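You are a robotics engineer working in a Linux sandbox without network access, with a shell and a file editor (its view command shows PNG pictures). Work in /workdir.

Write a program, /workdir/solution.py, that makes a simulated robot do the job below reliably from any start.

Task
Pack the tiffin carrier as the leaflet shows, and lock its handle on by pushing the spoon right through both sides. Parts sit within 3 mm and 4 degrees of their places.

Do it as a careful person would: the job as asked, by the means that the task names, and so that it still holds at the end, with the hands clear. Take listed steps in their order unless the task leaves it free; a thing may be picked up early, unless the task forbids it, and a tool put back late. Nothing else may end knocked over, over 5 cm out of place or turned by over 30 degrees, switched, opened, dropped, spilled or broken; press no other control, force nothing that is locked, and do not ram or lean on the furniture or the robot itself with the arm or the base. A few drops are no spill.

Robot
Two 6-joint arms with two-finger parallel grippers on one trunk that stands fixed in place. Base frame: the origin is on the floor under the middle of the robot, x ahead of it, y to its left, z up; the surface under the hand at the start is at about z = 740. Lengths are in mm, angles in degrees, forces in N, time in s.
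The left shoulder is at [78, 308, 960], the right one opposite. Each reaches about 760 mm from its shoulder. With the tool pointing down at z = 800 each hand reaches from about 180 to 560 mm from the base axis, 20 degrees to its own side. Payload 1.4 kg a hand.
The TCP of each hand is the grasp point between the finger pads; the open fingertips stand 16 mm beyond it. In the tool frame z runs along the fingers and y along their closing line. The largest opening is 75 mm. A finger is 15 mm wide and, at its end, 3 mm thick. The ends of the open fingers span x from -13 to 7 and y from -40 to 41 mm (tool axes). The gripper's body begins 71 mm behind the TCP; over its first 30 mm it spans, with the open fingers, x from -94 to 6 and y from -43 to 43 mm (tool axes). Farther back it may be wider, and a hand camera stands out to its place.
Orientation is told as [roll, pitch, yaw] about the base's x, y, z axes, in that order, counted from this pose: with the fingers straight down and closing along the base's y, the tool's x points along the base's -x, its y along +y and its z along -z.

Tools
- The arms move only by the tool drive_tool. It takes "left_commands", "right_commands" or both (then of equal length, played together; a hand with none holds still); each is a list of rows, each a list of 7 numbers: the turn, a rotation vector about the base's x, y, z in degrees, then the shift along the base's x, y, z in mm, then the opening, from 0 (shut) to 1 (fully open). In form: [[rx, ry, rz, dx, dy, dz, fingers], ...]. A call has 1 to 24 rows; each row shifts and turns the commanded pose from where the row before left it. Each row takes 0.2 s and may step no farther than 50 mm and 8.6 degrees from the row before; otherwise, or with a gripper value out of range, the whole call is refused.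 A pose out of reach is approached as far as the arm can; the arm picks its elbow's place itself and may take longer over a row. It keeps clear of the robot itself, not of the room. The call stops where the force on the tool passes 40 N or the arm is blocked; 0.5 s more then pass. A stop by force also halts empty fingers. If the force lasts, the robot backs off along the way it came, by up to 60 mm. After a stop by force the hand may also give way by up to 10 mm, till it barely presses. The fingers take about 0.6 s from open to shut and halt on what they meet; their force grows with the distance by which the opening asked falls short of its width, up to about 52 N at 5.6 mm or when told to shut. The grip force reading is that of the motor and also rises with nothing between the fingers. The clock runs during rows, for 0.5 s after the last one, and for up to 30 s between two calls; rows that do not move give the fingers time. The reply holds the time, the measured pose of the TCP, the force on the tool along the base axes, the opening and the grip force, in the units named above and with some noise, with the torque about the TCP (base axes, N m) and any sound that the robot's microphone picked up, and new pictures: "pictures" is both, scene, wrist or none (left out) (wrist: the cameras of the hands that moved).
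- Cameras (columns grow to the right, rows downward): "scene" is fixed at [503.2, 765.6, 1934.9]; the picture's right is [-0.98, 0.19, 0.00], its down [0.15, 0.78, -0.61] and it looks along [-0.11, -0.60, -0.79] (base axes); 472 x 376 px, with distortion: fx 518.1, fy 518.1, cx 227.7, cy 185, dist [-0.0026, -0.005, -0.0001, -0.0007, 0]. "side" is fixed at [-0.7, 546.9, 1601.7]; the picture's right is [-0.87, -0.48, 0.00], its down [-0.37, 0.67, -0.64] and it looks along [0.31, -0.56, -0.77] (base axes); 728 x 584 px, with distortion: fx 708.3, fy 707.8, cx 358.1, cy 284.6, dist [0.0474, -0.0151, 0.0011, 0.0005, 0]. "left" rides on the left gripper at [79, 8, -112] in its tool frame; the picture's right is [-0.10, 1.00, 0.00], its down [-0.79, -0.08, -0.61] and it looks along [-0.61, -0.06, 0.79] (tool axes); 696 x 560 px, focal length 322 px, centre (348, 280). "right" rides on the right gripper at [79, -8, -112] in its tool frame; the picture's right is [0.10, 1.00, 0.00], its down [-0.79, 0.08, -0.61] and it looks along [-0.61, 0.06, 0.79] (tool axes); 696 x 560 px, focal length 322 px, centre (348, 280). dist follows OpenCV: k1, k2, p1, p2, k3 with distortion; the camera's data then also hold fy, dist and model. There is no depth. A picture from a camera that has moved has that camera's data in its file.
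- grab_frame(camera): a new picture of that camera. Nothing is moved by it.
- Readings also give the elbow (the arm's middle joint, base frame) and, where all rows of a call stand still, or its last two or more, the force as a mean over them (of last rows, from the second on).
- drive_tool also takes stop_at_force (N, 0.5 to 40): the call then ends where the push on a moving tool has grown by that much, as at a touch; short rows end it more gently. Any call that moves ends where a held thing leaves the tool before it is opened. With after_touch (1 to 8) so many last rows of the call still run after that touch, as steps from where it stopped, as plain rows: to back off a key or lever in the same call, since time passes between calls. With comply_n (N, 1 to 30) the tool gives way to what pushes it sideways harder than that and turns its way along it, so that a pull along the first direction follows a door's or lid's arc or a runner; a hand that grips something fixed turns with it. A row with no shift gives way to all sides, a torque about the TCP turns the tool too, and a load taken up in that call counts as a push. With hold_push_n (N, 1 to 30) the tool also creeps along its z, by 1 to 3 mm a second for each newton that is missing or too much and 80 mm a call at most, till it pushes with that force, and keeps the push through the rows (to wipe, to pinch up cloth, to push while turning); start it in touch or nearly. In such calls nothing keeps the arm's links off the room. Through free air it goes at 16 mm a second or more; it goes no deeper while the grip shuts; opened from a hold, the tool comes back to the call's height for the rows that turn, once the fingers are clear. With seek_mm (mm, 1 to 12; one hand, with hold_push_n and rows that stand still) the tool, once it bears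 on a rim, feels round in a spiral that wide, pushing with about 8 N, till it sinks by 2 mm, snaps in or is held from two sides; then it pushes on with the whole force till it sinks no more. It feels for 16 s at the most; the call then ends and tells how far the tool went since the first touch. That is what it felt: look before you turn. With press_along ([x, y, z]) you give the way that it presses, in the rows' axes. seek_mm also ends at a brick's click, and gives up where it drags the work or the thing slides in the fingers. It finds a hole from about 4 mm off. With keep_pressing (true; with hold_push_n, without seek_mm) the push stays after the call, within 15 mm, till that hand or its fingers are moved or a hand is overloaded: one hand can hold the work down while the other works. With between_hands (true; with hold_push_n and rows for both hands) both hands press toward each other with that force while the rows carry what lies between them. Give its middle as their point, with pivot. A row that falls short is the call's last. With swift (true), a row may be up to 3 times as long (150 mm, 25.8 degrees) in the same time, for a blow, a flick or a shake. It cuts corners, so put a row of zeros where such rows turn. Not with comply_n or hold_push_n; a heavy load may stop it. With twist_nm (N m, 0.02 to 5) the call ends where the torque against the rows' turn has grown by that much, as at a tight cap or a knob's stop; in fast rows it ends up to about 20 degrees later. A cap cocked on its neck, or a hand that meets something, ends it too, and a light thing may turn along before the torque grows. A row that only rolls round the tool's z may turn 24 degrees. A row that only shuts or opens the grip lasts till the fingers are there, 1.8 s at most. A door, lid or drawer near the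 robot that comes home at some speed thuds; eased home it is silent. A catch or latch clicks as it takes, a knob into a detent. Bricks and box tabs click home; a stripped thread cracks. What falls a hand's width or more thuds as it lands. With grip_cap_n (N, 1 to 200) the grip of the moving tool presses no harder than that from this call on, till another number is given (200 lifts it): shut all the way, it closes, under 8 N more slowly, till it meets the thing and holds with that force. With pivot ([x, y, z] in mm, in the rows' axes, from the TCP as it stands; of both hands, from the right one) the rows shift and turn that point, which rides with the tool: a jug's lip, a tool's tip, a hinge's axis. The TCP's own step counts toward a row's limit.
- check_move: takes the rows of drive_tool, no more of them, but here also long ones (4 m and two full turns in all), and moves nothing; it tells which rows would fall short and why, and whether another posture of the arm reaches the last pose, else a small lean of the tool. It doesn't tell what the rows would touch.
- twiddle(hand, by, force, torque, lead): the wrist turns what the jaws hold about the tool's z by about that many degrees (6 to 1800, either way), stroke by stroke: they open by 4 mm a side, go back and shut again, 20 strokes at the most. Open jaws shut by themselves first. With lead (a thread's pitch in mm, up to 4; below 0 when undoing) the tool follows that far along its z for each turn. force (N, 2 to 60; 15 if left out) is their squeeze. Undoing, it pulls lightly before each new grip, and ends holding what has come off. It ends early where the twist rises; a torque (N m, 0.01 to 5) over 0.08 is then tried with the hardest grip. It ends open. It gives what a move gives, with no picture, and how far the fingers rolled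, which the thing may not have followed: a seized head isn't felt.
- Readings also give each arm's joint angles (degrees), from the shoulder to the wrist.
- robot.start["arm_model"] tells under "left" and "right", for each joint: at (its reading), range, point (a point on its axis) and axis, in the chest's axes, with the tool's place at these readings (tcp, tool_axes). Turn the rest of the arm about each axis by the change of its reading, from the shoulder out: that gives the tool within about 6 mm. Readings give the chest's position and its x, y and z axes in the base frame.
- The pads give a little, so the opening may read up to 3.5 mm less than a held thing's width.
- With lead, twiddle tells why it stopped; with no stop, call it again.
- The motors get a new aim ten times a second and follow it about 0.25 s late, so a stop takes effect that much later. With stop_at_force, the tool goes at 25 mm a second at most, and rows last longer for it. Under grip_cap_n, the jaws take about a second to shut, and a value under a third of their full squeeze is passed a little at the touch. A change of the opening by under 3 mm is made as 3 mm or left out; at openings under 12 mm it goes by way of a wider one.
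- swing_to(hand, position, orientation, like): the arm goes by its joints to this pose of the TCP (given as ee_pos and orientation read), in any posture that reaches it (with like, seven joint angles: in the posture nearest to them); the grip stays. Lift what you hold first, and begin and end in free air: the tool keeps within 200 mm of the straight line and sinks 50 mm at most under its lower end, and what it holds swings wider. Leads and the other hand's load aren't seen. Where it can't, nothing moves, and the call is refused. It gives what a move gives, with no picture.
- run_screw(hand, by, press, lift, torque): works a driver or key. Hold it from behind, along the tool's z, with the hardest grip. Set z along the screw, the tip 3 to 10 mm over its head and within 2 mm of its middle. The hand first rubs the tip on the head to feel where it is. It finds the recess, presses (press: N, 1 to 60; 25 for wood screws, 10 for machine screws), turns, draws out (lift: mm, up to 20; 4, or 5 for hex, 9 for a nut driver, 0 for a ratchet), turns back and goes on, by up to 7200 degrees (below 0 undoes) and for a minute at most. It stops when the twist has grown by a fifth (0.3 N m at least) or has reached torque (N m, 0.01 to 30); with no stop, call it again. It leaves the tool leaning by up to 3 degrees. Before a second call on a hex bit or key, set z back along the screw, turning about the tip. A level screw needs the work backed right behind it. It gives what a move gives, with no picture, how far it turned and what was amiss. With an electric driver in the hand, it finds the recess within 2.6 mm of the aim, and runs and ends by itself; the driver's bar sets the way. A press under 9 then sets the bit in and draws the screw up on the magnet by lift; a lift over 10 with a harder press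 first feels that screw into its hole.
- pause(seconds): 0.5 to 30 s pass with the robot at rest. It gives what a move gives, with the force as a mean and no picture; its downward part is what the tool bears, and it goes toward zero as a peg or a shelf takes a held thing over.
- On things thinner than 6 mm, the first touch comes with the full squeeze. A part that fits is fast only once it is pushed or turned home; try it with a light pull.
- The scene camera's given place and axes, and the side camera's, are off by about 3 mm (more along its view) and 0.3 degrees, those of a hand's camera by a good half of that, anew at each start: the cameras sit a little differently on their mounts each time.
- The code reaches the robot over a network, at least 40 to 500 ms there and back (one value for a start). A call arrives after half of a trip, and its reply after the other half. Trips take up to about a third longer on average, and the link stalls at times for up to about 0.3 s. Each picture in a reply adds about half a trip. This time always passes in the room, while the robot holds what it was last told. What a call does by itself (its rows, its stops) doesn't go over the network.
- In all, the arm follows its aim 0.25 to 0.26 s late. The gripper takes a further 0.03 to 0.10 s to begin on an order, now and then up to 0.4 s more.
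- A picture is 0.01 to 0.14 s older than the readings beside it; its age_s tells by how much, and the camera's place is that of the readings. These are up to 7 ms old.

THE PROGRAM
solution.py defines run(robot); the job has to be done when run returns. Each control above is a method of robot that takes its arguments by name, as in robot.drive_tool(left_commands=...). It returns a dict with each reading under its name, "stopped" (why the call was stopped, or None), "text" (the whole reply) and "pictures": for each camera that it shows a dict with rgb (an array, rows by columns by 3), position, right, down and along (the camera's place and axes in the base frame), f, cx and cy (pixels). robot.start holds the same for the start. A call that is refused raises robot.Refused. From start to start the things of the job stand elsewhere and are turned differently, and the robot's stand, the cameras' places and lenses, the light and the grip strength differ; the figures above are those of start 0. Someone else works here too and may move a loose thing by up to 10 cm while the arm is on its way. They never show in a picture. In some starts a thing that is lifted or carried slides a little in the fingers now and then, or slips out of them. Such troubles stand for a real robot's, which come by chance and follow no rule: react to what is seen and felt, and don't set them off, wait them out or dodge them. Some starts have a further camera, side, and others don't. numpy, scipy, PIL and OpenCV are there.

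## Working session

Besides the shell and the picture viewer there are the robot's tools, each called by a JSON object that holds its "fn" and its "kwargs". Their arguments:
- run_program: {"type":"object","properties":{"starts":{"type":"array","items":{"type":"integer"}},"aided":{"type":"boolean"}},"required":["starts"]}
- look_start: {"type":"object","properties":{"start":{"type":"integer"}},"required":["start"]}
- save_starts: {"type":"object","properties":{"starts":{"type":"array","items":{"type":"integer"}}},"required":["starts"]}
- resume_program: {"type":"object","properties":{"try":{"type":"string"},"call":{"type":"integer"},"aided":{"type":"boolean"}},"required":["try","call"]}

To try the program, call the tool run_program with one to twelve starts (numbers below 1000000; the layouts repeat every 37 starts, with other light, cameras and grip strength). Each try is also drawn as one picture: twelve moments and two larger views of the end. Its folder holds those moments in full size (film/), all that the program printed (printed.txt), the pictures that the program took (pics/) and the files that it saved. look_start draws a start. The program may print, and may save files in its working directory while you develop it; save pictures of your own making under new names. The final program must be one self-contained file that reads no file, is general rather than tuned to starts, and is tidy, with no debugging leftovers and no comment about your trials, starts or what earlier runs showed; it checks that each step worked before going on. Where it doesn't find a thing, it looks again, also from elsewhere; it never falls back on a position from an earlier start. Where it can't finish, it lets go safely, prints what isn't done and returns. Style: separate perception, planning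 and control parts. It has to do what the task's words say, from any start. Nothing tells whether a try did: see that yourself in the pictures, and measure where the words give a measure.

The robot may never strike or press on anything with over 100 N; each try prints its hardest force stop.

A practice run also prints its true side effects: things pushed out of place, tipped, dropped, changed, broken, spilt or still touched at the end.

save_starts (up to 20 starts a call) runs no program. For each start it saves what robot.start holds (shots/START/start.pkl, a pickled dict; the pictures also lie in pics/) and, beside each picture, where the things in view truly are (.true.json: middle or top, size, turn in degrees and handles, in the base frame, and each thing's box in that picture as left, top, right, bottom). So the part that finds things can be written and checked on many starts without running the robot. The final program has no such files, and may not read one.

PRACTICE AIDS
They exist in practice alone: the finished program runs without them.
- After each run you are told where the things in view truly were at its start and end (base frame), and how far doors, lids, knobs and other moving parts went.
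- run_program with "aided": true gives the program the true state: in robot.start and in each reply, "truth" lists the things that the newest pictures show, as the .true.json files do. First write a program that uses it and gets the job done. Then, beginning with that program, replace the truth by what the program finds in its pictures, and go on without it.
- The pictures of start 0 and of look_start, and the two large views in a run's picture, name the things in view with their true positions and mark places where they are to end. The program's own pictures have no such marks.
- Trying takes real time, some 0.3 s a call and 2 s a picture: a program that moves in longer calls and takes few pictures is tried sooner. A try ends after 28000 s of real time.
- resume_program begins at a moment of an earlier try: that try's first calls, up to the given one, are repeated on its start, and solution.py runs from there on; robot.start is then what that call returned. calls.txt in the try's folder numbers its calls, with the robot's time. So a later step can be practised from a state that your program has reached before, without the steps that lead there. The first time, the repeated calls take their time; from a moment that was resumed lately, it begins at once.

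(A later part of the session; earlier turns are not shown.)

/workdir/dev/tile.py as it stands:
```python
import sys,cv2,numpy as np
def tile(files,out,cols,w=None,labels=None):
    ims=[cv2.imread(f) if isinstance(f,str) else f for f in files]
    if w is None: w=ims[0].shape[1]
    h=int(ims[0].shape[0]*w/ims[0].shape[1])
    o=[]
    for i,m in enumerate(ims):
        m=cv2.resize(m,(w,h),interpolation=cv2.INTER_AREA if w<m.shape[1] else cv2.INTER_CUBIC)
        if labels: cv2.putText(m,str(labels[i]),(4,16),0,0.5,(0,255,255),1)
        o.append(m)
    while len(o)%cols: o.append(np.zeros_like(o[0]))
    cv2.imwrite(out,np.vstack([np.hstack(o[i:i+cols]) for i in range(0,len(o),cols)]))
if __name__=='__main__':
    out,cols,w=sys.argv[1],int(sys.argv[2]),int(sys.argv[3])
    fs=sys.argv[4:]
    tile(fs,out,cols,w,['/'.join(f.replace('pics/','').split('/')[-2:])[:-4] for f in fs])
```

View /workdir/v/a.png

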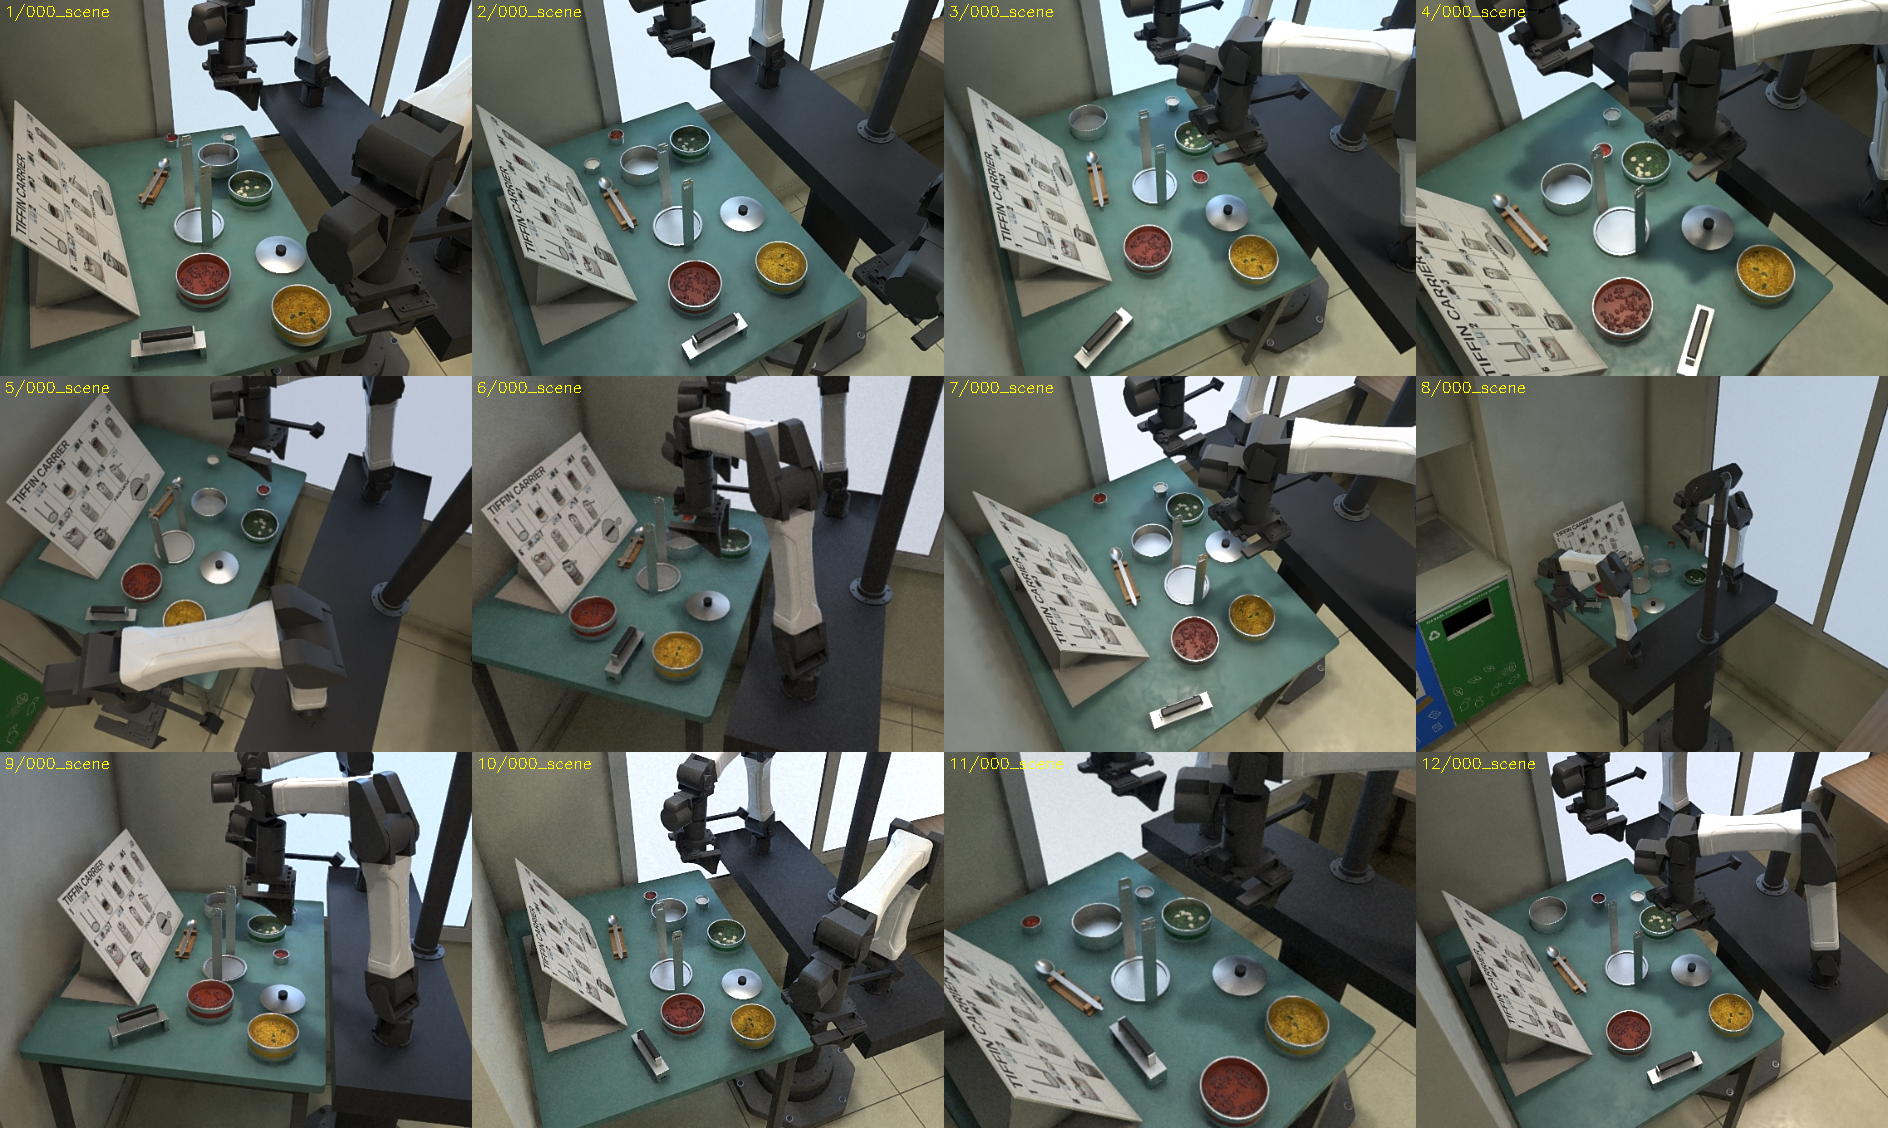

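View /workdir/v/b.png

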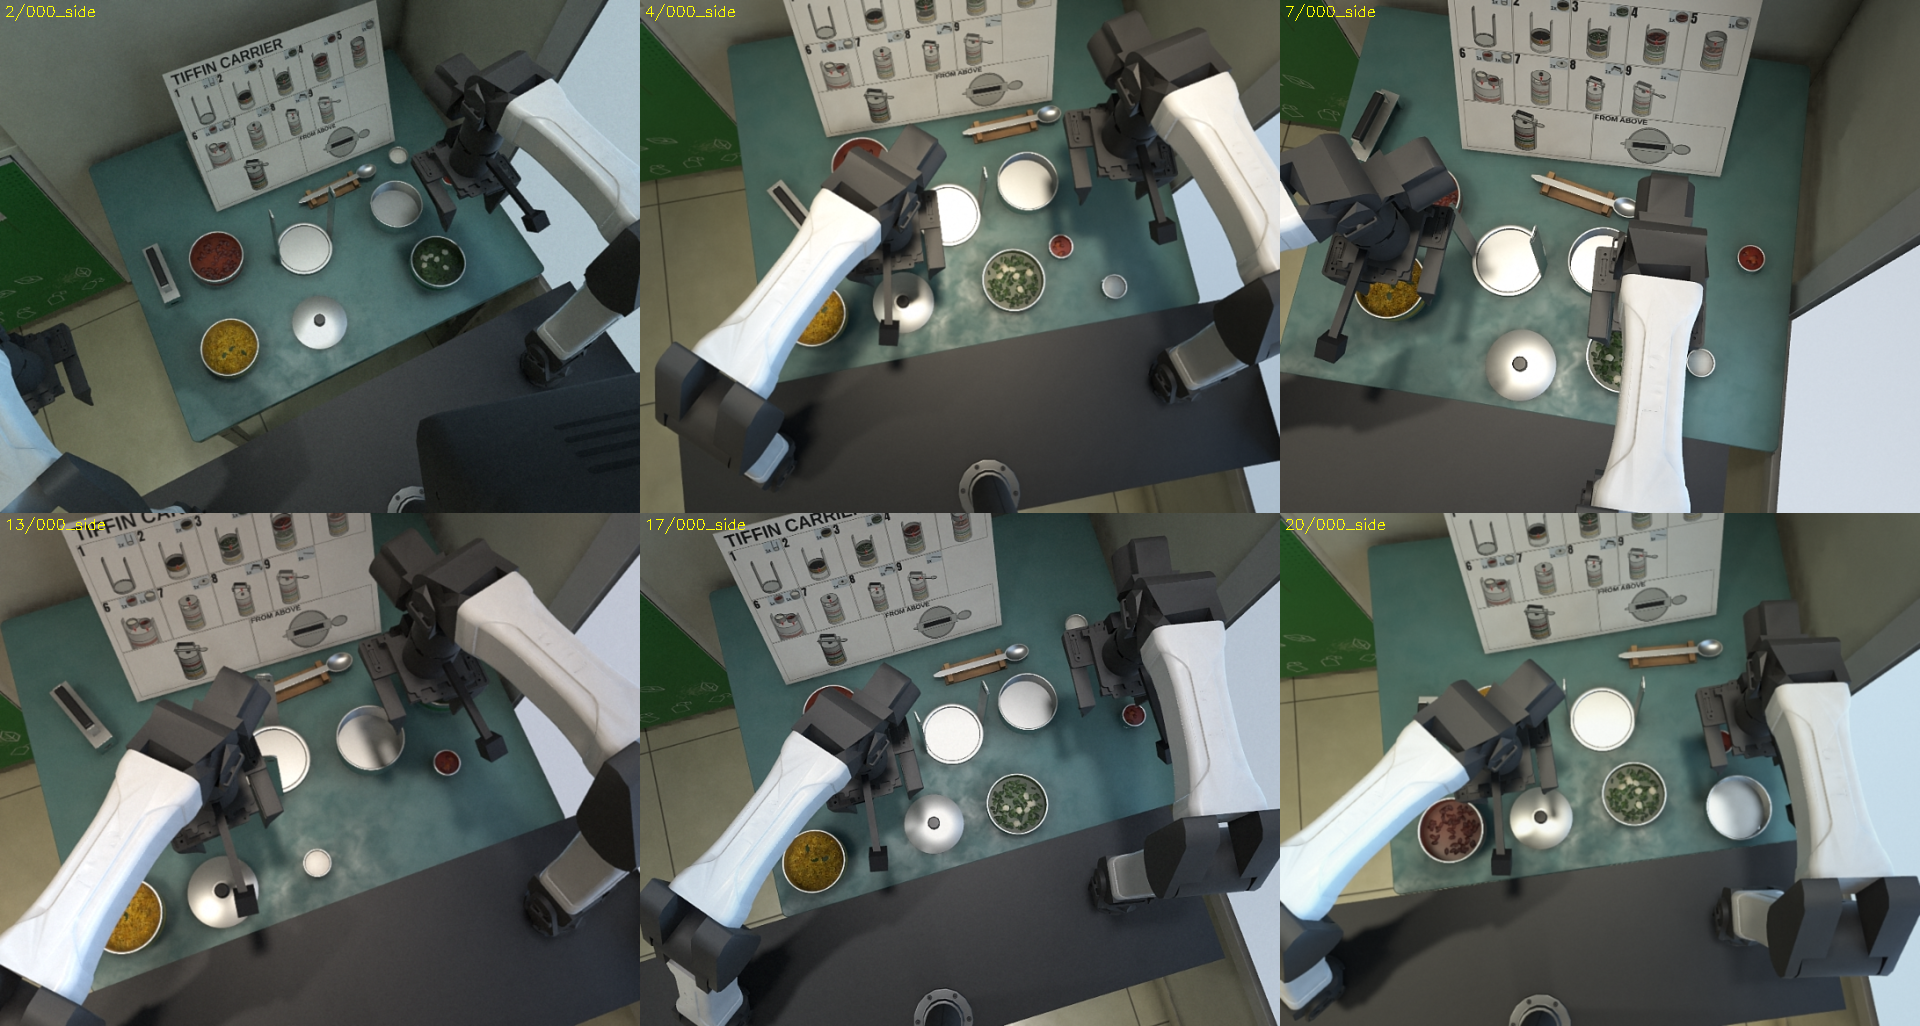

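```bash
cd /workdir; cat > dev/base0.py <<'E'
import numpy as np, pickle, cv2
from scipy.spatial.transform import Rotation as Rot
R0=np.diag([-1.,1,-1])
def rv(v): return Rot.from_rotvec(np.radians(np.asarray(v,float))).as_matrix()
def rvec(R): return np.degrees(Rot.from_matrix(R).as_rotvec())
def rpy(r,p,y): return Rot.from_euler('xyz',[r,p,y],degrees=True).as_matrix()@R0
def torpy(R): return Rot.from_matrix(R@R0).as_euler('xyz',degrees=True)
class Kin:
    def __init__(s,m,chest):
        k=[0,1,3,4,5,6]
        s.at=np.array(m['at'])[k]; s.rng=np.array(m['range'])[k]
        s.pt=np.array(m['point'])[k]+chest; s.ax=np.array(m['axis'])[k]
        s.ax/=np.linalg.norm(s.ax,axis=1)[:,None]
        s.tcp=np.array(m['tcp'])+chest; u,_,v=np.linalg.svd(np.array(m['tool_axes']).T); s.R=u@v
    def fk(s,q,full=False):
        R=np.eye(3);t=np.zeros(3);P=[];A=[]
        for i in range(6):
            P.append(R@s.pt[i]+t);A.append(R@s.ax[i])
            Ri=rv(s.ax[i]*(q[i]-s.at[i]))
            t=t+R@(s.pt[i]-Ri@s.pt[i]);R=R@Ri
        if full: return R@s.tcp+t,R@s.R,np.array(P),np.array(A)
        return R@s.tcp+t,R@s.R
    def ik(s,p,R,q=None):
        q=np.array(s.at if q is None else q,float)
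        for _ in range(60):
            pp,RR,P,A=s.fk(q,True)
            e=np.r_[p-pp,np.radians(rvec(R@RR.T))*200]
            if np.linalg.norm(e)<0.05: break
            J=np.vstack([np.cross(A,pp-P).T,A.T*200])
            d=np.degrees(np.linalg.solve(J.T@J+25*np.eye(6),J.T@e))
            d*=min(1,20/abs(d).max())
            q=np.clip(q+d,s.rng[:,0],s.rng[:,1])
        return q,np.linalg.norm(e)
class X:
    def __init__(s,robot):
        s.r=robot; s.last=robot.start; s.log=[]
        s.cmd={h:s.pose(h) for h in('left','right')}
        s.g={h:min(1,robot.start[h+'_gripper_width']/75) for h in('left','right')}
        s.rec('start',robot.start)
    def rec(s,tag,d):
        s.last={**s.last,**d}
        s.log.append((tag,{h:(c[0].copy(),c[1].copy()) for h,c in s.cmd.items()},d))
    def save(s): pickle.dump(s.log,open('log.pkl','wb'))
    def pose(s,h): return np.array(s.last[h+'_ee_pos']),rpy(*s.last[h+'_orientation'])
    def move(s,h,p=None,R=None,g=None,step=40,astep=7,hold=0,tag='',**kw):
        p0,Ra=s.cmd[h]
        p=p0 if p is None else np.array(p,float); R=Ra if R is None else R
        if g is not None: s.g[h]=g
        w=rvec(R@Ra.T)
        n=int(max(1,np.ceil(np.linalg.norm(p-p0)/step),np.ceil(np.linalg.norm(w)/astep)))
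        rows=[[*(w/n),*((p-p0)/n),s.g[h]]]*n+[[0]*6+[s.g[h]]]*hold
        rows=[[float(x) for x in r] for r in rows]
        for i in range(0,len(rows),24):
            d=s.r.drive_tool(**{h+'_commands':rows[i:i+24]},**kw)
            if d['stopped']: break
        s.cmd[h]=(p,R); s.rec('move '+tag,d)
        pm,Rm=s.pose(h)
        print(h,tag,'t',d['time'],'cmd',p.round(1),torpy(R).round(1),'err',(pm-p).round(1),rvec(Rm@R.T).round(1),'F',d[h+'_contact_force'],'w',d[h+'_gripper_width'],d[h+'_grasp_force'],d['stopped'] or '')
        if d['stopped']: print(d['text']); s.cmd[h]=(pm,Rm)
        return d
    def pic(s,c,tag=''):
        d=s.r.grab_frame(camera=c); s.rec('pic '+tag,d); return d
def things(d): return {t['name']:t for t in d['truth']}
E
cat dev/base0.py > solution.py; cat >> solution.py <<'E'
def run(robot):
    x=X(robot)
    print(type(robot.start['truth']),str(robot.start['truth'])[:300])
    try:
        x.move('right',[380,-250,1050],rpy(0,-20,0))
        x.move('right',[560,-170,1050],rpy(0,-35,0))
        d=x.pic('right'); print(d.keys(), d['text'])
        x.move('right',[620,-120,1040],rpy(0,-35,0))
        d=x.pic('right')
        x.move('right',[620,40,1040],rpy(0,-35,0))
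        d=x.pic('right')
        x.move('right',[660,-20,1080],rpy(0,-35,0))
        d=x.pic('right')
        x.move('right',[600,-170,1040],rpy(0,-25,0))
        x.move('right',[620,-170,940],rpy(0,-25,0))
        d=x.pic('right')
        x.move('right',[500,-250,1050],rpy(0,-25,0))
        d=x.move('right',[340,-270,1000],rpy(0,0,0))
        print(d['text'])
        x.move('right',hold=3)
        x.move('right',hold=3)
    finally: x.save()
E
cat > dev/t.py <<'E'
import sys; sys.path.insert(0,'dev')
from base0 import *
d=pickle.load(open('shots/0/start.pkl','rb'))
K=Kin(d['arm_model']['right'],np.array(d['chest position']))
np.set_printoptions(precision=1,suppress=True)
for p,o in [([380,-250,1050],-20),([560,-170,1050],-35),([620,40,1040],-35),([660,-20,1080],-35),([620,-170,940],-25),([460,-20,1000],0),([526,7,1000],0),([526,7,1050],0),([640,-145,760],0),([640,-390,760],0),([194,-266,760],0),([194,-266,960],0)]:
    print(p,o,*K.ik(np.array(p),rpy(0,o,0)))
E
python3 dev/t.py
```

```text
[380, -250, 1050] -20 [ 9.3  4.5 83.7 72.1 93.2  8.8] 0.0007327347326647485
[560, -170, 1050] -35 [16.4 40.9 36.1 69.1 99.3 13.6] 0.006713888669324216
[620, 40, 1040] -35 [ 34.2  61.6  11.8  71.  108.6  27.8] 94.62989634947499
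[660, -20, 1080] -35 [ 27.4  58.6  11.8  71.4 105.1  21.8] 112.25995274137584
[620, -170, 940] -25 [13.8 67.2 11.8 75.7 95.8 12.5] 24.171436209924682
[460, -20, 1000] 0 [32.2 60.3 11.9 88.  89.9 32.5] 67.78324945624871
[526, 7, 1000] 0 [30.9 63.4 11.8 88.  89.8 31.5] 90.3028546601906
[526, 7, 1050] 0 [30.9 58.9 11.8 88.  89.9 31.6] 107.58052991067775
[640, -145, 760] 0 [13.9 82.  22.2 73.5 90.  14. ] 100.87371086319774
[640, -390, 760] 0 [-8.2 81.4 23.2 73.3 90.  -8.3] 89.31630198991965
[194, -266, 760] 0 [ 10.8   8.6 156.3  15.2  90.   10.8] 0.00015070606557407445
[194, -266, 960] 0 [ 10.8 -20.1 125.6  74.5  90.   10.8] 0.0003389382647171133
```

{"fn": "run_program", "kwargs": {"starts": [0], "aided": true}}

```text
start 0: the program ran to its end; ended at 17 s after 16 calls; force stops 0; side effects: none; picture: runs/004_start0/film.png
truly, at the start (base frame, mm): tiffin frame middle [461.0, -24.0, 846.0], turned -72.0 degrees; rice tin middle [339.0, 236.0, 762.0], turned 9.0 degrees; spinach tin middle [288.0, -172.0, 762.0], turned -125.0 degrees; bean tin middle [493.0, 150.0, 762.0], turned -170.0 degrees; empty tin middle [447.0, -229.0, 762.0], turned -160.0 degrees; curd cup middle [474.0, -352.0, 753.0], turned -3.0 degrees; pickle cup middle [400.0, -355.0, 753.0], turned 122.0 degrees; tiffin lid middle [307.0, 43.0, 753.0], turned 166.0 degrees; tiffin handle middle [521.0, 250.0, 774.0], turned 178.0 degrees; locking spoon middle [570.0, -127.0, 760.0], turned -90.0 degrees; spoon rest middle [570.0, -115.0, 750.0], turned -90.0 degrees
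truly, at the end (base frame, mm): tiffin frame middle [461.0, -24.0, 846.0], turned -72.0 degrees; rice tin middle [339.0, 236.0, 762.0], turned 9.0 degrees; spinach tin middle [288.0, -172.0, 762.0], turned -125.0 degrees; bean tin middle [493.0, 150.0, 762.0], turned -170.0 degrees; empty tin middle [447.0, -229.0, 762.0], turned -160.0 degrees; curd cup middle [474.0, -352.0, 753.0], turned -3.0 degrees; pickle cup middle [400.0, -355.0, 753.0], turned 122.0 degrees; tiffin lid middle [307.0, 43.0, 753.0], turned 166.0 degrees; tiffin handle middle [521.0, 250.0, 774.0], turned 178.0 degrees; locking spoon middle [570.0, -127.0, 760.0], turned -90.0 degrees; spoon rest middle [570.0, -115.0, 750.0], turned -90.0 degrees
re': [461.0, -24.0, 846.0], 'size': [116.0, 114.0, 212.0], 'yaw': -72.0, 'tilt': 0, 'foot_top_z': [740.0, 952.0]}, {'name': 'rice tin', 'centre': [339.0, 236.0, 762.0], 'size': [106.0, 106.0, 44.0], 'yaw': 9.0, 'tilt': 0, 'foot_top_z': [740.0, 784.0]}, {'name': 'spinac
right  t 1.3 cmd [ 380. -250. 1050.] [  0. -20.   0.] err [-3.8 -0.2 -8.3] [-0.1  1.9  0.1] F [3.1, 0.1, 1.6] w 75.0 0.1 
right  t 3.1 cmd [ 560. -170. 1050.] [  0. -35.   0.] err [-2.9 -3.4  5.2] [ 0.4 -0.5  0.3] F [6.8, 2.0, 4.8] w 75.0 0.0 
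dict_keys(['stopped', 'text', 'taken', 'truth', 'pictures']) taken
right  t 4.4 cmd [ 620. -120. 1040.] [  0. -35.   0.] err [-49.6 -41.3   2.6] [-0.   1.1  0.5] F [-1.0, -0.5, 0.2] w 75.0 0.1 
right  t 5.7 cmd [ 620.   40. 1040.] [  0. -35.   0.] err [ -48.7 -195.8   11.1] [ 0.6 -0.6  0.6] F [-4.5, -1.5, -1.5] w 75.0 0.1 
right  t 6.9 cmd [ 660.  -20. 1080.] [  0. -35.   0.] err [ -87.6 -136.6  -28.8] [ 0.6 -0.7  0.5] F [-0.8, -0.3, -0.3] w 75.0 0.0 
right  t 9.0 cmd [ 600. -170. 1040.] [  0. -25.   0.] err [ -86.8 -136.3  -46. ] [-0.5  1.1 -0.2] F [0.5, -0.6, -1.4] w 75.0 0.1 
right  t 10.3 cmd [ 620. -170.  940.] [  0. -25.   0.] err [ -84.7 -136.2  -28. ] [-0.5 -0.5 -0.3] F [2.0, 0.1, 3.3] w 75.0 0.0 
right  t 12.4 cmd [ 500. -250. 1050.] [  0. -25.   0.] err [ -79.1 -118.   -45.2] [2.4 0.1 2.9] F [3.5, 6.7, -3.5] w 74.6 0.1 
right  t 14.2 cmd [ 340. -270. 1000.] [0. 0. 0.] err [ -53.9 -105.7  -27.8] [ 5.5 -8.   3.6] F [11.2, 14.8, 8.1] w 73.4 0.0 
time: 14.2
left_ee_pos: [289.7, 417.5, 977.6]
left_orientation: [1.1, 0.9, 0.3]
left_contact_force: [-0.1, -0.5, -0.4]
left_torque: [0.01, 0.01, -0.01]
left_gripper_width: 75.0
left_grasp_force: 0.1
left_joint angles: [-22.5, 5.9, 0.0, 99.0, 75.4, 91.3, -22.2]
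left_elbow: [103.9, 318.1, 1223.1]
right_ee_pos: [286.1, -375.7, 972.2]
right_orientation: [5.3, -8.2, 3.2]
right_contact_force: [11.2, 14.8, 8.1]
right_torque: [-1.55, 0.43, 0.34]
right_gripper_width: 73.4
right_grasp_force: 0.0
right_joint angles: [-20.0, -3.5, 0.0, 109.0, 69.1, 81.9, -23.2]
right_elbow: [63.1, -301.1, 1223.0]
right joints allow a turn about the tool's z of: [150.0, -100.0]
chest position: [0.1, 0.5, 960.0]
chest axes: [[1.0, 0.0, -0.0001], [0.0, 1.0, -0.0006], [0.0001, 0.0006, 1.0]]
right  t 15.7 cmd [ 340. -270. 1000.] [0. 0. 0.] err [ -54.3 -105.5  -27.9] [ 5.6 -7.9  3.6] F [10.6, 16.1, 7.1] w 73.4 0.1 
right  t 17.3 cmd [ 340. -270. 1000.] [0. 0. 0.] err [ -54.3 -105.5  -27.9] [ 5.6 -7.9  3.6] F [10.5, 17.7, 7.0] w 73.4 0.0
```

View /workdir/runs/004_start0/film.png

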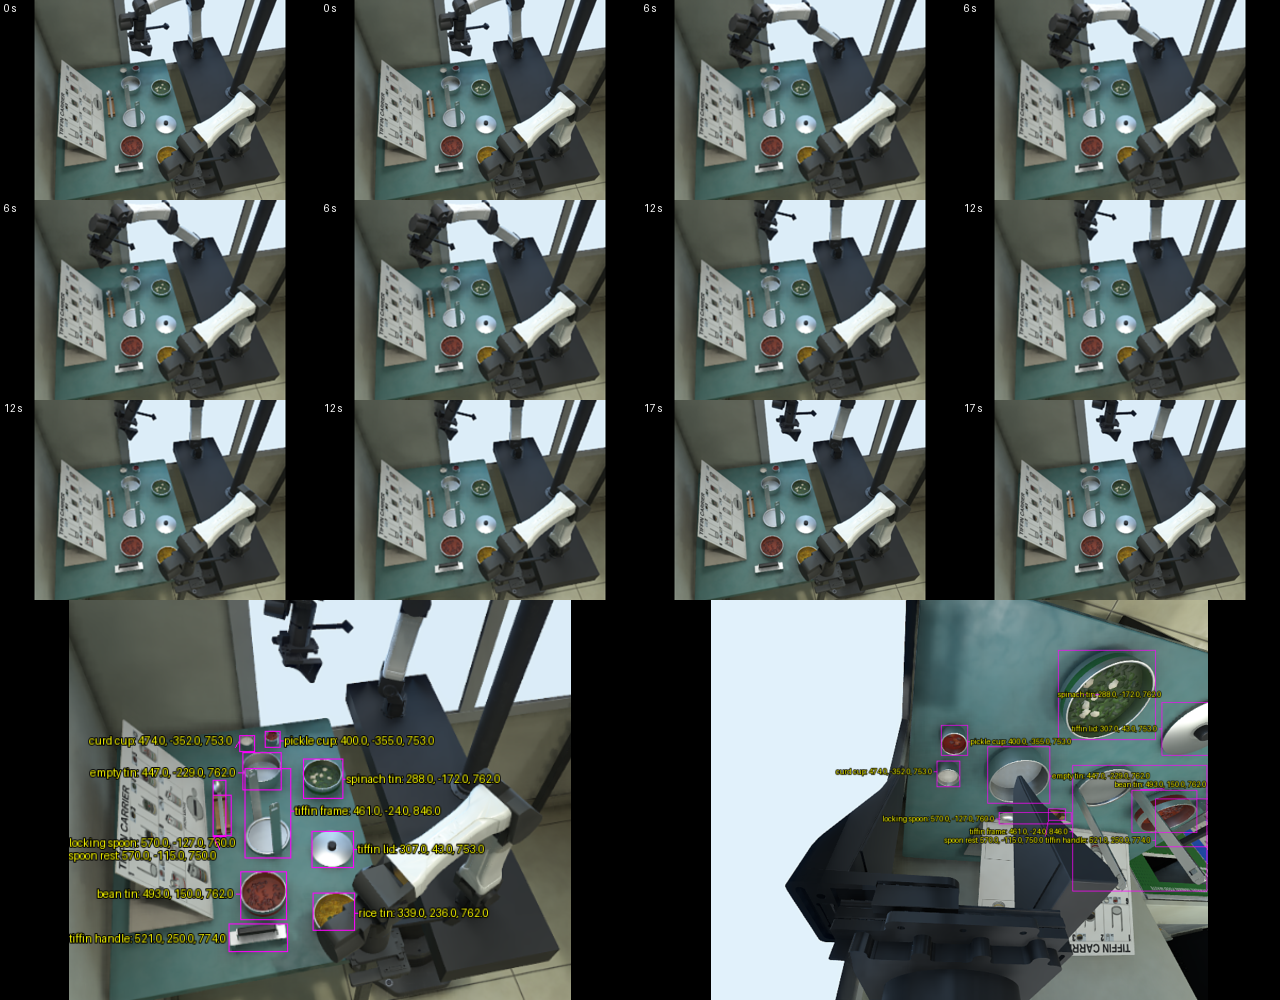

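```bash
cd /workdir; ls -R runs/004_start0; cat runs/004_start0/calls.txt | cut -c1-200; python3 -c "
import pickle
L=pickle.load(open('runs/004_start0/log.pkl','rb'))
for t,c,d in L[4:8]: print(t,d['text'])
"; python3 dev/tile.py v/a.png 2 900 $(ls runs/004_start0/pics/*right.png | tail -4)
```

```text
runs/004_start0:
calls.txt
film
film.png
log.pkl
pics
printed.txt
solution.py

runs/004_start0/film:
00_0s.png
01_0s.png
02_6s.png
03_6s.png
04_6s.png
05_6s.png
06_12s.png
07_12s.png
08_12s.png
09_12s.png
10_17s.png
11_17s.png

runs/004_start0/pics:
000_left.json
000_left.png
000_right.json
000_right.png
000_scene.json
000_scene.png
000_side.json
000_side.png
003_right.json
003_right.png
005_right.json
005_right.png
008_right.json
008_right.png
010_right.json
010_right.png
013_right.json
013_right.png
1 1.3 s drive_tool
2 3.1 s drive_tool
3 3.3 s grab_frame
4 4.4 s drive_tool
5 4.6 s grab_frame
6 5.7 s drive_tool
7 5.9 s grab_frame
8 6.9 s drive_tool
9 7.1 s grab_frame
10 9.0 s drive_tool
11 10.3 s drive_tool
12 10.6 s grab_frame
13 12.4 s drive_tool
14 14.2 s drive_tool
15 15.7 s drive_tool
16 17.3 s drive_tool
move  time: 4.4
left_ee_pos: [289.7, 417.4, 977.6]
left_orientation: [1.1, 0.9, 0.3]
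left_contact_force: [-0.2, 0.3, -0.3]
left_torque: [0.01, -0.02, 0.0]
left_gripper_width: 75.0
left_grasp_force: 0.0
left_joint angles: [-22.5, 5.9, 0.0, 99.0, 75.4, 91.4, -22.2]
left_elbow: [103.9, 318.1, 1223.1]
right_ee_pos: [570.4, -161.3, 1042.6]
right_orientation: [0.0, -33.9, 0.5]
right_contact_force: [-1.0, -0.5, 0.2]
right_torque: [0.03, 0.04, 0.06]
right_gripper_width: 75.0
right_grasp_force: 0.1
right_joint angles: [16.9, 51.8, 0.0, 17.2, 78.2, 99.0, 13.7]
right_elbow: [278.2, -234.3, 1123.0]
right hand out of reach, approached as far as the arm can: row 1 (row 1: the arm can't take that pose from this posture; short by 19.0 mm and 0.0 degrees)
right joints allow a turn about the tool's z of: [100.0, 0.0]
chest position: [0.0, -0.0, 960.0]
chest axes: [[1.0, 0.0, 0.0], [0.0, 1.0, 0.0], [0.0, 0.0, 1.0]]
pic  taken
move  time: 5.7
left_ee_pos: [289.7, 417.5, 977.6]
left_orientation: [1.1, 0.9, 0.3]
left_contact_force: [-0.4, 0.1, 0.0]
left_torque: [0.02, 0.01, 0.01]
left_gripper_width: 75.0
left_grasp_force: 0.1
left_joint angles: [-22.5, 5.9, 0.0, 99.0, 75.4, 91.4, -22.2]
left_elbow: [103.9, 318.1, 1223.1]
right_ee_pos: [571.3, -155.8, 1051.1]
right_orientation: [0.7, -35.6, 0.2]
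right_contact_force: [-4.5, -1.5, -1.5]
right_torque: [0.04, -0.08, 0.07]
right_gripper_width: 75.0
right_grasp_force: 0.1
right_joint angles: [17.5, 50.8, 0.0, 17.5, 77.1, 99.3, 14.2]
right_elbow: [274.0, -232.1, 1126.8]
right hand out of reach, approached as far as the arm can: row 1 (row 1: the arm can't take that pose from this posture; short by 37.0 mm and 0.0 degrees)
right joints allow a turn about the tool's z of: [100.0, 0.0]
chest position: [0.0, -0.0, 960.0]
chest axes: [[1.0, 0.0, 0.0], [0.0, 1.0, 0.0], [0.0, 0.0, 1.0]]
pic  taken
```

View /workdir/v/a.png

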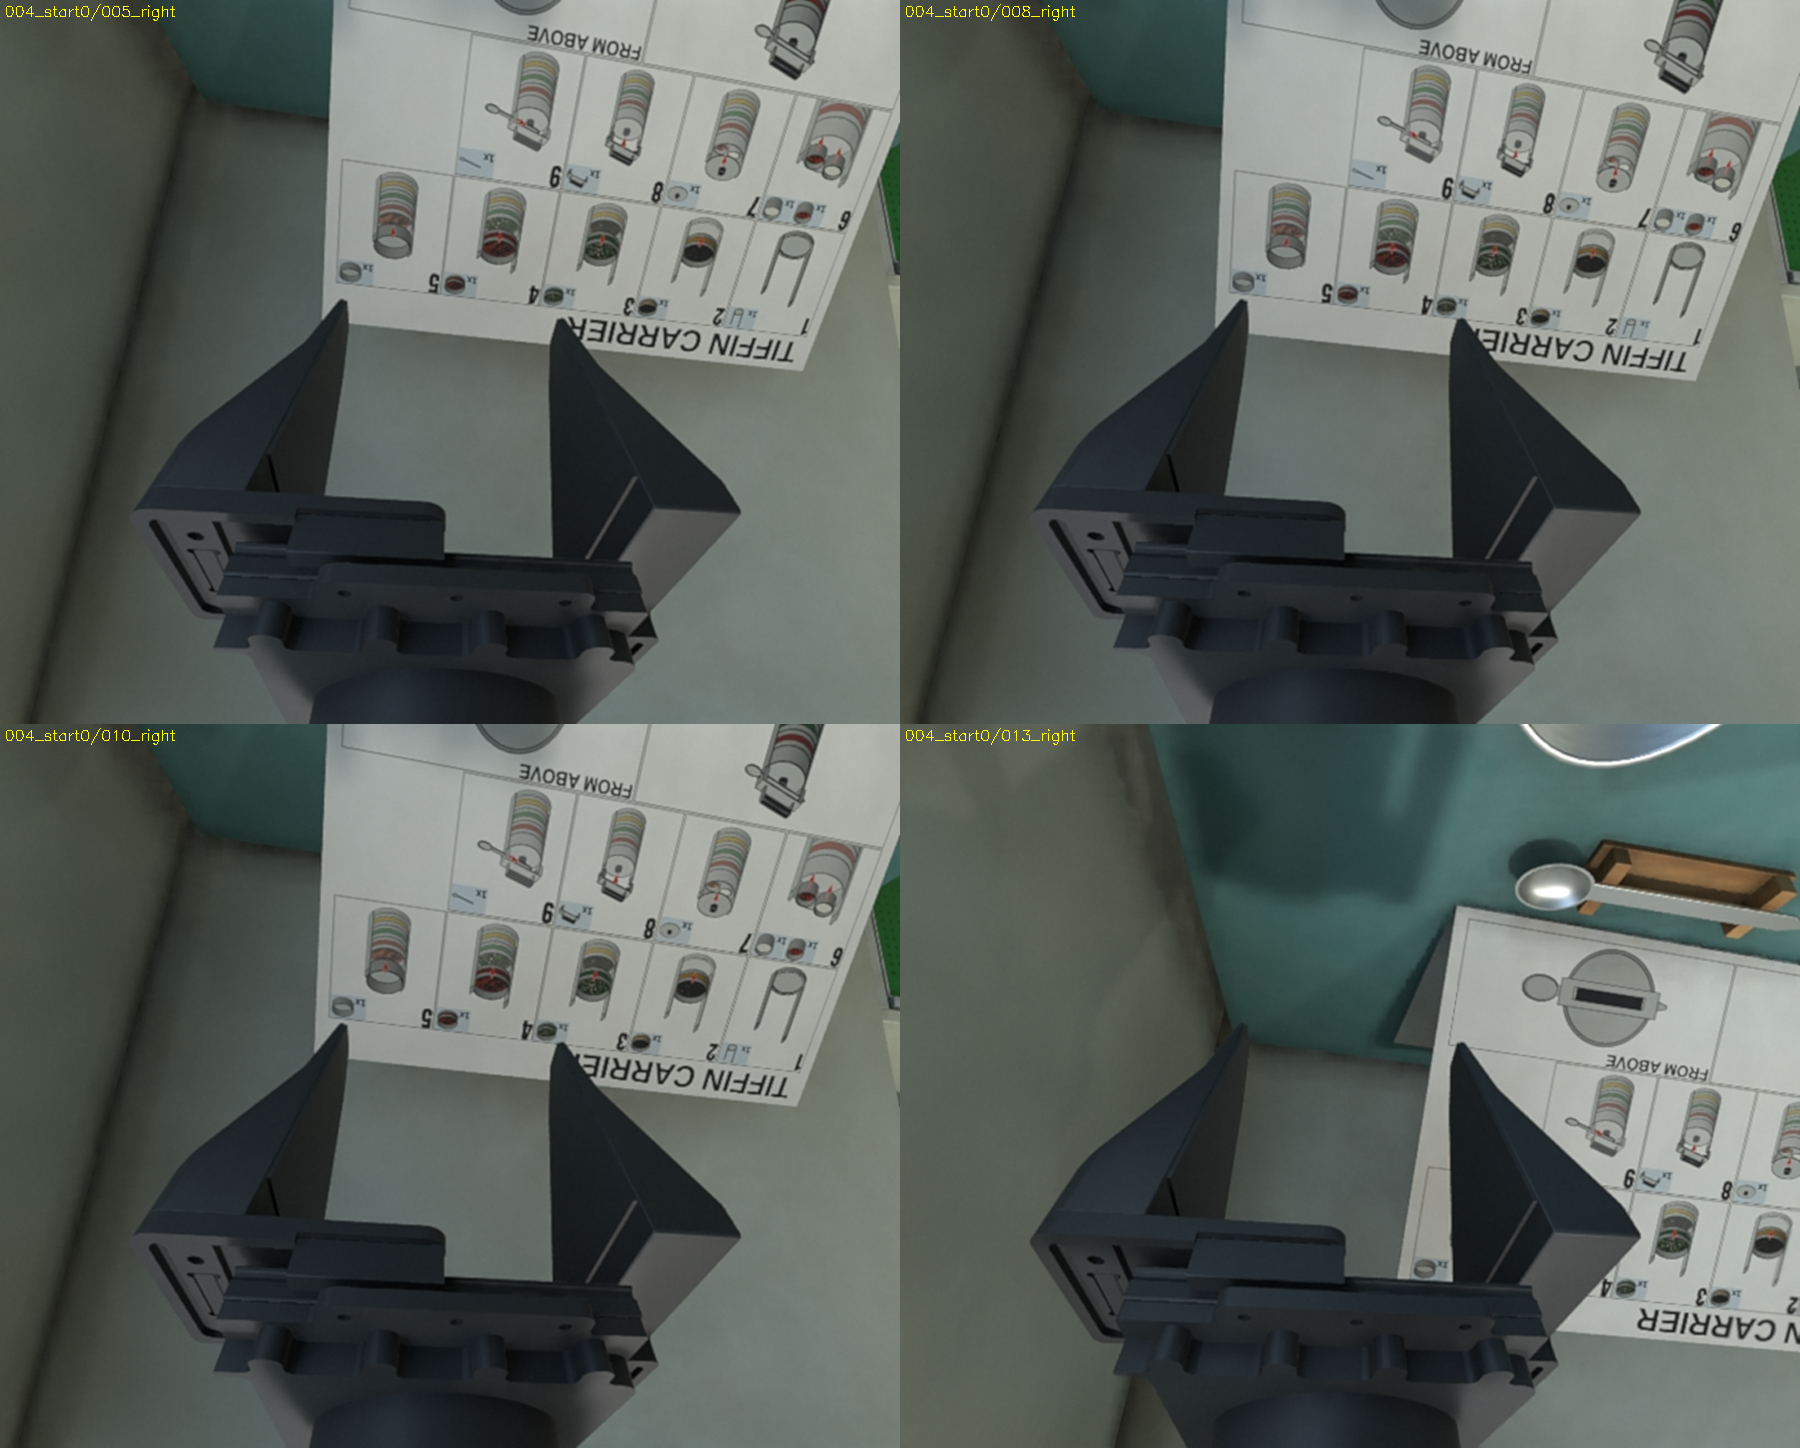

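```bash
cd /workdir; cat > dev/truth.py <<'E'
import json,glob
def truth(s):
    th={}
    for k in (s%37,s%37+37):
      for f in glob.glob(f'/workdir/shots/{k}/pics/*.true.json'):
        for t in json.load(open(f))['things']: th[t['name']]=t
    return th
E
cat >> dev/base0.py <<'E'
def tool(az,tilt,spin=0):
    "fingers lean by tilt toward azimuth az; spin about the fingers"
    return rv([0,0,az])@rv([0,-tilt,0])@rv([0,0,spin])@R0
E
cat > dev/t.py <<'E'
import sys; sys.path.insert(0,'dev')
from base0 import *
from truth import *
for s in range(37):
    t=truth(s)
    if 'tiffin leaflet' in t: print(s,t['tiffin leaflet']['centre'],t['tiffin leaflet']['yaw'],end='; ')
d=pickle.load(open('shots/4/start.pkl','rb'))
K={h:Kin(d['arm_model'][h],np.array(d['chest position'])) for h in('left','right')}
np.set_printoptions(precision=1,suppress=True)
print()
print('max reach from joint-1 axis')
for spin in (0,90,179):
  for tilt in (0,10,20,30,45,60,90):
    o=[]
    for z in (760,800,850,900,950,1000,1030):
        best=0;mn=0;q=None
        for r in range(100,800,10):
            K['right'].rng[5]=[-200,200]
            q0=np.array([0,30,70,40,90,spin*-1.])
            q,e=K['right'].ik(np.array([60+r,-300,z]),tool(0,tilt,spin),q0)
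            if e<0.5 and q[2]>17: best=r; mn=mn or r
        o.append((mn,best))
    print(spin,tilt,o)
E
python3 dev/t.py
```

```text
0 [709.0, -32.0, 873.0] -91.0; 1 [715.0, -23.0, 873.0] -87.0; 4 [679.0, -41.0, 873.0] -91.0; 7 [663.0, -182.0, 873.0] -88.0; 9 [681.0, -56.0, 873.0] -92.0; 10 [714.0, -87.0, 873.0] -89.0; 11 [678.0, -131.0, 873.0] -92.0; 13 [667.0, -64.0, 873.0] -92.0; 17 [672.0, -82.0, 873.0] -90.0; 18 [675.0, -85.0, 873.0] -89.0; 20 [668.0, -170.0, 873.0] -88.0; 25 [708.0, -116.0, 873.0] -89.0; 27 [681.0, -116.0, 873.0] -91.0; 29 [660.0, -127.0, 873.0] -89.0; 32 [666.0, -103.0, 873.0] -90.0; 34 [664.0, -22.0, 873.0] -90.0; 36 [711.0, -100.0, 873.0] -90.0; 
max reach from joint-1 axis
0 0 [(100, 490), (100, 480), (100, 470), (100, 450), (100, 410), (100, 350), (180, 270)]
0 10 [(100, 530), (100, 520), (100, 510), (100, 500), (100, 470), (100, 430), (110, 390)]
0 20 [(140, 570), (100, 570), (100, 560), (100, 540), (100, 520), (100, 490), (100, 470)]
0 30 [(190, 610), (150, 610), (100, 600), (100, 580), (100, 560), (100, 540), (100, 520)]
0 45 [(250, 670), (240, 670), (140, 660), (110, 650), (100, 630), (100, 610), (100, 590)]
0 60 [(320, 720), (300, 720), (280, 720), (180, 710), (160, 700), (110, 680), (100, 660)]
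0 90 [(580, 750), (570, 760), (530, 770), (470, 770), (340, 770), (240, 760), (230, 760)]
90 0 [(100, 530), (100, 520), (100, 510), (100, 490), (100, 450), (130, 390), (210, 310)]
90 10 [(130, 570), (100, 570), (100, 560), (100, 540), (100, 520), (110, 480), (140, 440)]
90 20 [(180, 610), (150, 610), (100, 600), (100, 580), (100, 560), (100, 540), (120, 520)]
90 30 [(220, 650), (200, 650), (100, 640), (100, 630), (100, 610), (110, 590), (120, 570)]
90 45 [(270, 700), (270, 700), (100, 700), (100, 690), (120, 670), (130, 650), (130, 640)]
90 60 [(100, 730), (100, 740), (100, 740), (100, 730), (140, 730), (150, 710), (150, 700)]
90 90 [(100, 730), (100, 740), (130, 760), (100, 770), (100, 770), (330, 770), (310, 770)]
179 0 [(140, 570), (100, 570), (100, 560), (100, 540), (120, 500), (180, 440), (260, 360)]
179 10 [(190, 620), (160, 610), (100, 600), (100, 590), (110, 570), (150, 530), (180, 500)]
179 20 [(230, 650), (220, 650), (120, 650), (100, 630), (110, 610), (130, 590), (140, 570)]
179 30 [(270, 690), (260, 690), (220, 680), (140, 670), (110, 660), (110, 640), (130, 620)]
179 45 [(310, 730), (310, 730), (310, 730), (260, 730), (180, 720), (150, 700), (120, 690)]
179 60 [(420, 750), (160, 760), (340, 760), (340, 760), (300, 760), (220, 750), (200, 740)]
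179 90 [(600, 710), (590, 730), (580, 750), (560, 760), (520, 770), (450, 770), (350, 770)]
```

```bash
cd /workdir; cat >> dev/base0.py <<'E'
def go(x,h,p,R,**kw):
    if not hasattr(x,'K'): x.K={a:Kin(x.r.start['arm_model'][a],np.array(x.r.start['chest position'])) for a in('left','right')}
    q=np.array(x.last[h+'_joint angles'])[[0,1,3,4,5,6]]
    p0,Ra=x.cmd[h]; w=rvec(R@Ra.T); p=np.array(p,float)
    for t in np.linspace(0.1,1,10):
        q,e=x.K[h].ik(p0+t*(p-p0),rv(t*w)@Ra,q)
        if e>0.5 or q[2]<19 or (q<x.K[h].rng[:,0]+2).any() or (q>x.K[h].rng[:,1]-2).any():
            print('UNREACHABLE',h,p,t,q.round(),e); return None
    return x.move(h,p,R,**kw)
E
cat dev/base0.py > solution.py; cat >> solution.py <<'E'
def run(robot):
    x=X(robot)
    def v(h,p,R,pic=True):
        if go(x,h,p,R,hold=1) and pic: x.pic(h)
    try:
        v('left',[330,230,950],tool(0,0))
        v('left',[440,239,880],tool(30,0))
        v('left',[400,211,850],tool(30,10))
        v('left',[380,200,830],tool(30,15))
        v('left',[440,239,880],tool(-20,0))
        v('left',[448,239,850],tool(-60,0))
        v('left',[430,270,840],tool(-60,30))
        v('left',[520,200,950],tool(-10,30))
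        v('left',[650,130,925],tool(-10,45))
        v('left',[620,130,880],tool(-10,35))
        v('left',[520,200,970],tool(-10,30),False)
        v('left',[399,130,990],tool(-70,30))
        v('left',[399,75,985],tool(-80,40))
        v('left',[300,250,1000],tool(-20,10),False)
        v('right',[330,-170,990],tool(30,20))
        v('right',[360,-60,1000],tool(20,30))
        v('right',[370,-22,1000],tool(0,40))
        v('right',[370,-130,1000],tool(60,40))
        v('right',[399,-115,980],tool(80,45))
        v('right',[470,-220,950],tool(10,20))
        v('right',[544,-170,820],tool(0,10))
        v('right',[544,-190,790],tool(0,15))
        v('right',[544,-170,900],tool(10,30),False)
        v('right',[650,-120,925],tool(20,45))
        v('right',[610,-150,860],tool(15,40))
    finally: x.save()
E
```

```text
(no output)
```

{"fn": "run_program", "kwargs": {"starts": [4], "aided": true}}

```text
start 4: the program ran to its end; ended at 65 s after 47 calls; force stops 0; side effects: none; picture: runs/005_start4/film.png
truly, at the start (base frame, mm): tiffin frame middle [399.0, -22.0, 846.0], turned -89.0 degrees; rice tin middle [264.0, 231.0, 762.0], turned -70.0 degrees; spinach tin middle [260.0, -108.0, 762.0], turned -85.0 degrees; bean tin middle [505.0, 113.0, 762.0], turned -97.0 degrees; empty tin middle [425.0, -167.0, 762.0], turned -88.0 degrees; curd cup middle [219.0, -277.0, 753.0], turned -73.0 degrees; pickle cup middle [304.0, -203.0, 753.0], turned 91.0 degrees; tiffin lid middle [260.0, 84.0, 753.0], turned -78.0 degrees; tiffin handle middle [448.0, 239.0, 774.0], turned 30.0 degrees; locking spoon middle [544.0, -165.0, 760.0], turned -88.0 degrees; spoon rest middle [544.0, -153.0, 750.0], turned -88.0 degrees; tiffin leaflet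 middle [679.0, -41.0, 873.0], turned -91.0 degrees
truly, at the end (base frame, mm): tiffin frame middle [399.0, -22.0, 846.0], turned -89.0 degrees; rice tin middle [264.0, 231.0, 762.0], turned -70.0 degrees; spinach tin middle [260.0, -108.0, 762.0], turned -85.0 degrees; bean tin middle [505.0, 113.0, 762.0], turned -97.0 degrees; empty tin middle [425.0, -167.0, 762.0], turned -88.0 degrees; curd cup middle [219.0, -277.0, 753.0], turned -73.0 degrees; pickle cup middle [304.0, -203.0, 753.0], turned 91.0 degrees; tiffin lid middle [260.0, 84.0, 753.0], turned -78.0 degrees; tiffin handle middle [448.0, 239.0, 774.0], turned 30.0 degrees; locking spoon middle [545.0, -167.0, 760.0], turned -90.0 degrees; spoon rest middle [544.0, -153.0, 750.0], turned -88.0 degrees; tiffin leaflet middle [681.0, -41.0, 873.0], turned -90.0 degrees
2.7] [ 0.2 -0.9  0.2] F [-4.0, -0.1, 0.3] w 74.9 0.0 
left  t 15.1 cmd [448. 239. 850.] [  0.   0. -60.] err [2.1 2.2 6.5] [ 0.2 -0.3  0.8] F [0.5, 0.2, 1.5] w 74.9 0.0 
left  t 17.8 cmd [430. 270. 840.] [  0. -30. -60.] err [-0.6  0.3 -4.4] [ 0.4  1.1 -0. ] F [4.1, -0.4, -0.3] w 74.9 0.0 
left  t 21.0 cmd [520. 200. 950.] [ -0. -30. -10.] err [-0.8  1.2  2.7] [-0.4 -0.8 -0.5] F [-4.6, 0.7, -2.1] w 74.9 0.0 
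left  t 23.5 cmd [650. 130. 925.] [  0. -45. -10.] err [-2.3  2.8  6.4] [-0.2 -0.3 -0.2] F [-6.5, 2.0, -1.7] w 74.9 0.0 
left  t 25.6 cmd [620. 130. 880.] [  0. -35. -10.] err [0.5 4.  9. ] [-0.  -1.  -0.1] F [-6.1, 2.4, -0.8] w 74.9 0.0 
left  t 28.1 cmd [520. 200. 970.] [ -0. -30. -10.] err [ 3.7 -1.4 -3.1] [ 0.1 -0.2  0.5] F [4.4, -1.1, 2.0] w 74.9 0.0 
left  t 31.0 cmd [399. 130. 990.] [  0. -30. -70.] err [ 5.3 -0.3 -2.4] [ 0.3 -0.3  0.7] F [3.6, -1.1, 1.1] w 74.9 0.1 
left  t 33.3 cmd [399.  75. 985.] [ -0. -40. -80.] err [0.3 2.5 4.8] [ 0.1 -0.3  1. ] F [0.5, 0.2, 0.7] w 74.9 0.1 
left  t 37.0 cmd [ 300.  250. 1000.] [  0. -10. -20.] err [ 2.2 -4.5 -1.8] [-0.2  0.1 -0.7] F [-0.8, -0.1, -2.0] w 74.9 0.0 
right  t 39.3 cmd [ 330. -170.  990.] [  0. -20.  30.] err [ 1.2 -2.3 -0.2] [-0.6  0.6 -0.9] F [2.8, 1.7, 1.3] w 74.9 0.0 
right  t 41.6 cmd [ 360.  -60. 1000.] [  0. -30.  20.] err [-5.  -4.1 -0.8] [-0.   0.6  0.7] F [-2.2, -2.1, -1.2] w 74.9 0.0 
right  t 44.0 cmd [ 370.  -22. 1000.] [  0. -40.   0.] err [-2.9 -2.5  0.8] [0.1 0.5 0.3] F [-1.3, -1.8, -1.4] w 74.9 0.2 
right  t 47.5 cmd [ 370. -130. 1000.] [ -0. -40.  60.] err [ 0.1  1.4 -2. ] [-0.  -0.1 -0.4] F [-3.0, -0.7, -1.5] w 74.9 0.0 
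right  t 49.8 cmd [ 399. -115.  980.] [  0. -45.  80.] err [-0.7  0.4  0.2] [-0.2 -0.5 -0.3] F [-4.2, 0.0, -2.0] w 74.9 0.0 
right  t 53.7 cmd [ 470. -220.  950.] [  0. -20.  10.] err [-1.5  3.9  1.6] [ 0.7 -0.7  0.7] F [-4.5, -2.4, -1.8] w 74.9 0.1 
right  t 56.3 cmd [ 544. -170.  820.] [  0. -10.   0.] err [-0.6  0.1  2.3] [ 0.9 -0.2  0.4] F [-7.8, -3.1, -0.8] w 74.9 0.1 
right  t 58.2 cmd [ 544. -190.  790.] [  0. -15.   0.] err [-0.9  5.3 -3.9] [0.4 1.  0.3] F [6.2, 3.0, 0.5] w 74.9 0.0 
right  t 60.4 cmd [ 544. -170.  900.] [  0. -30.  10.] err [ 0.3 -0.7 -3.8] [-0.2  1.2 -0.6] F [3.3, 0.8, 0.2] w 74.9 0.0 
right  t 62.1 cmd [ 650. -120.  925.] [  0. -45.  20.] err [ 0.3 -4.2  7.7] [-0.1 -0.6 -1.2] F [-0.5, -0.4, -0.1] w 74.9 0.0 
right  t 64.4 cmd [ 610. -150.  860.] [  0. -40.  15.] err [ 1.4  3.8 -1.4] [-0.1  0.3  0.8] F [2.4, 1.0, -0.4] w 74.9 0.1
```

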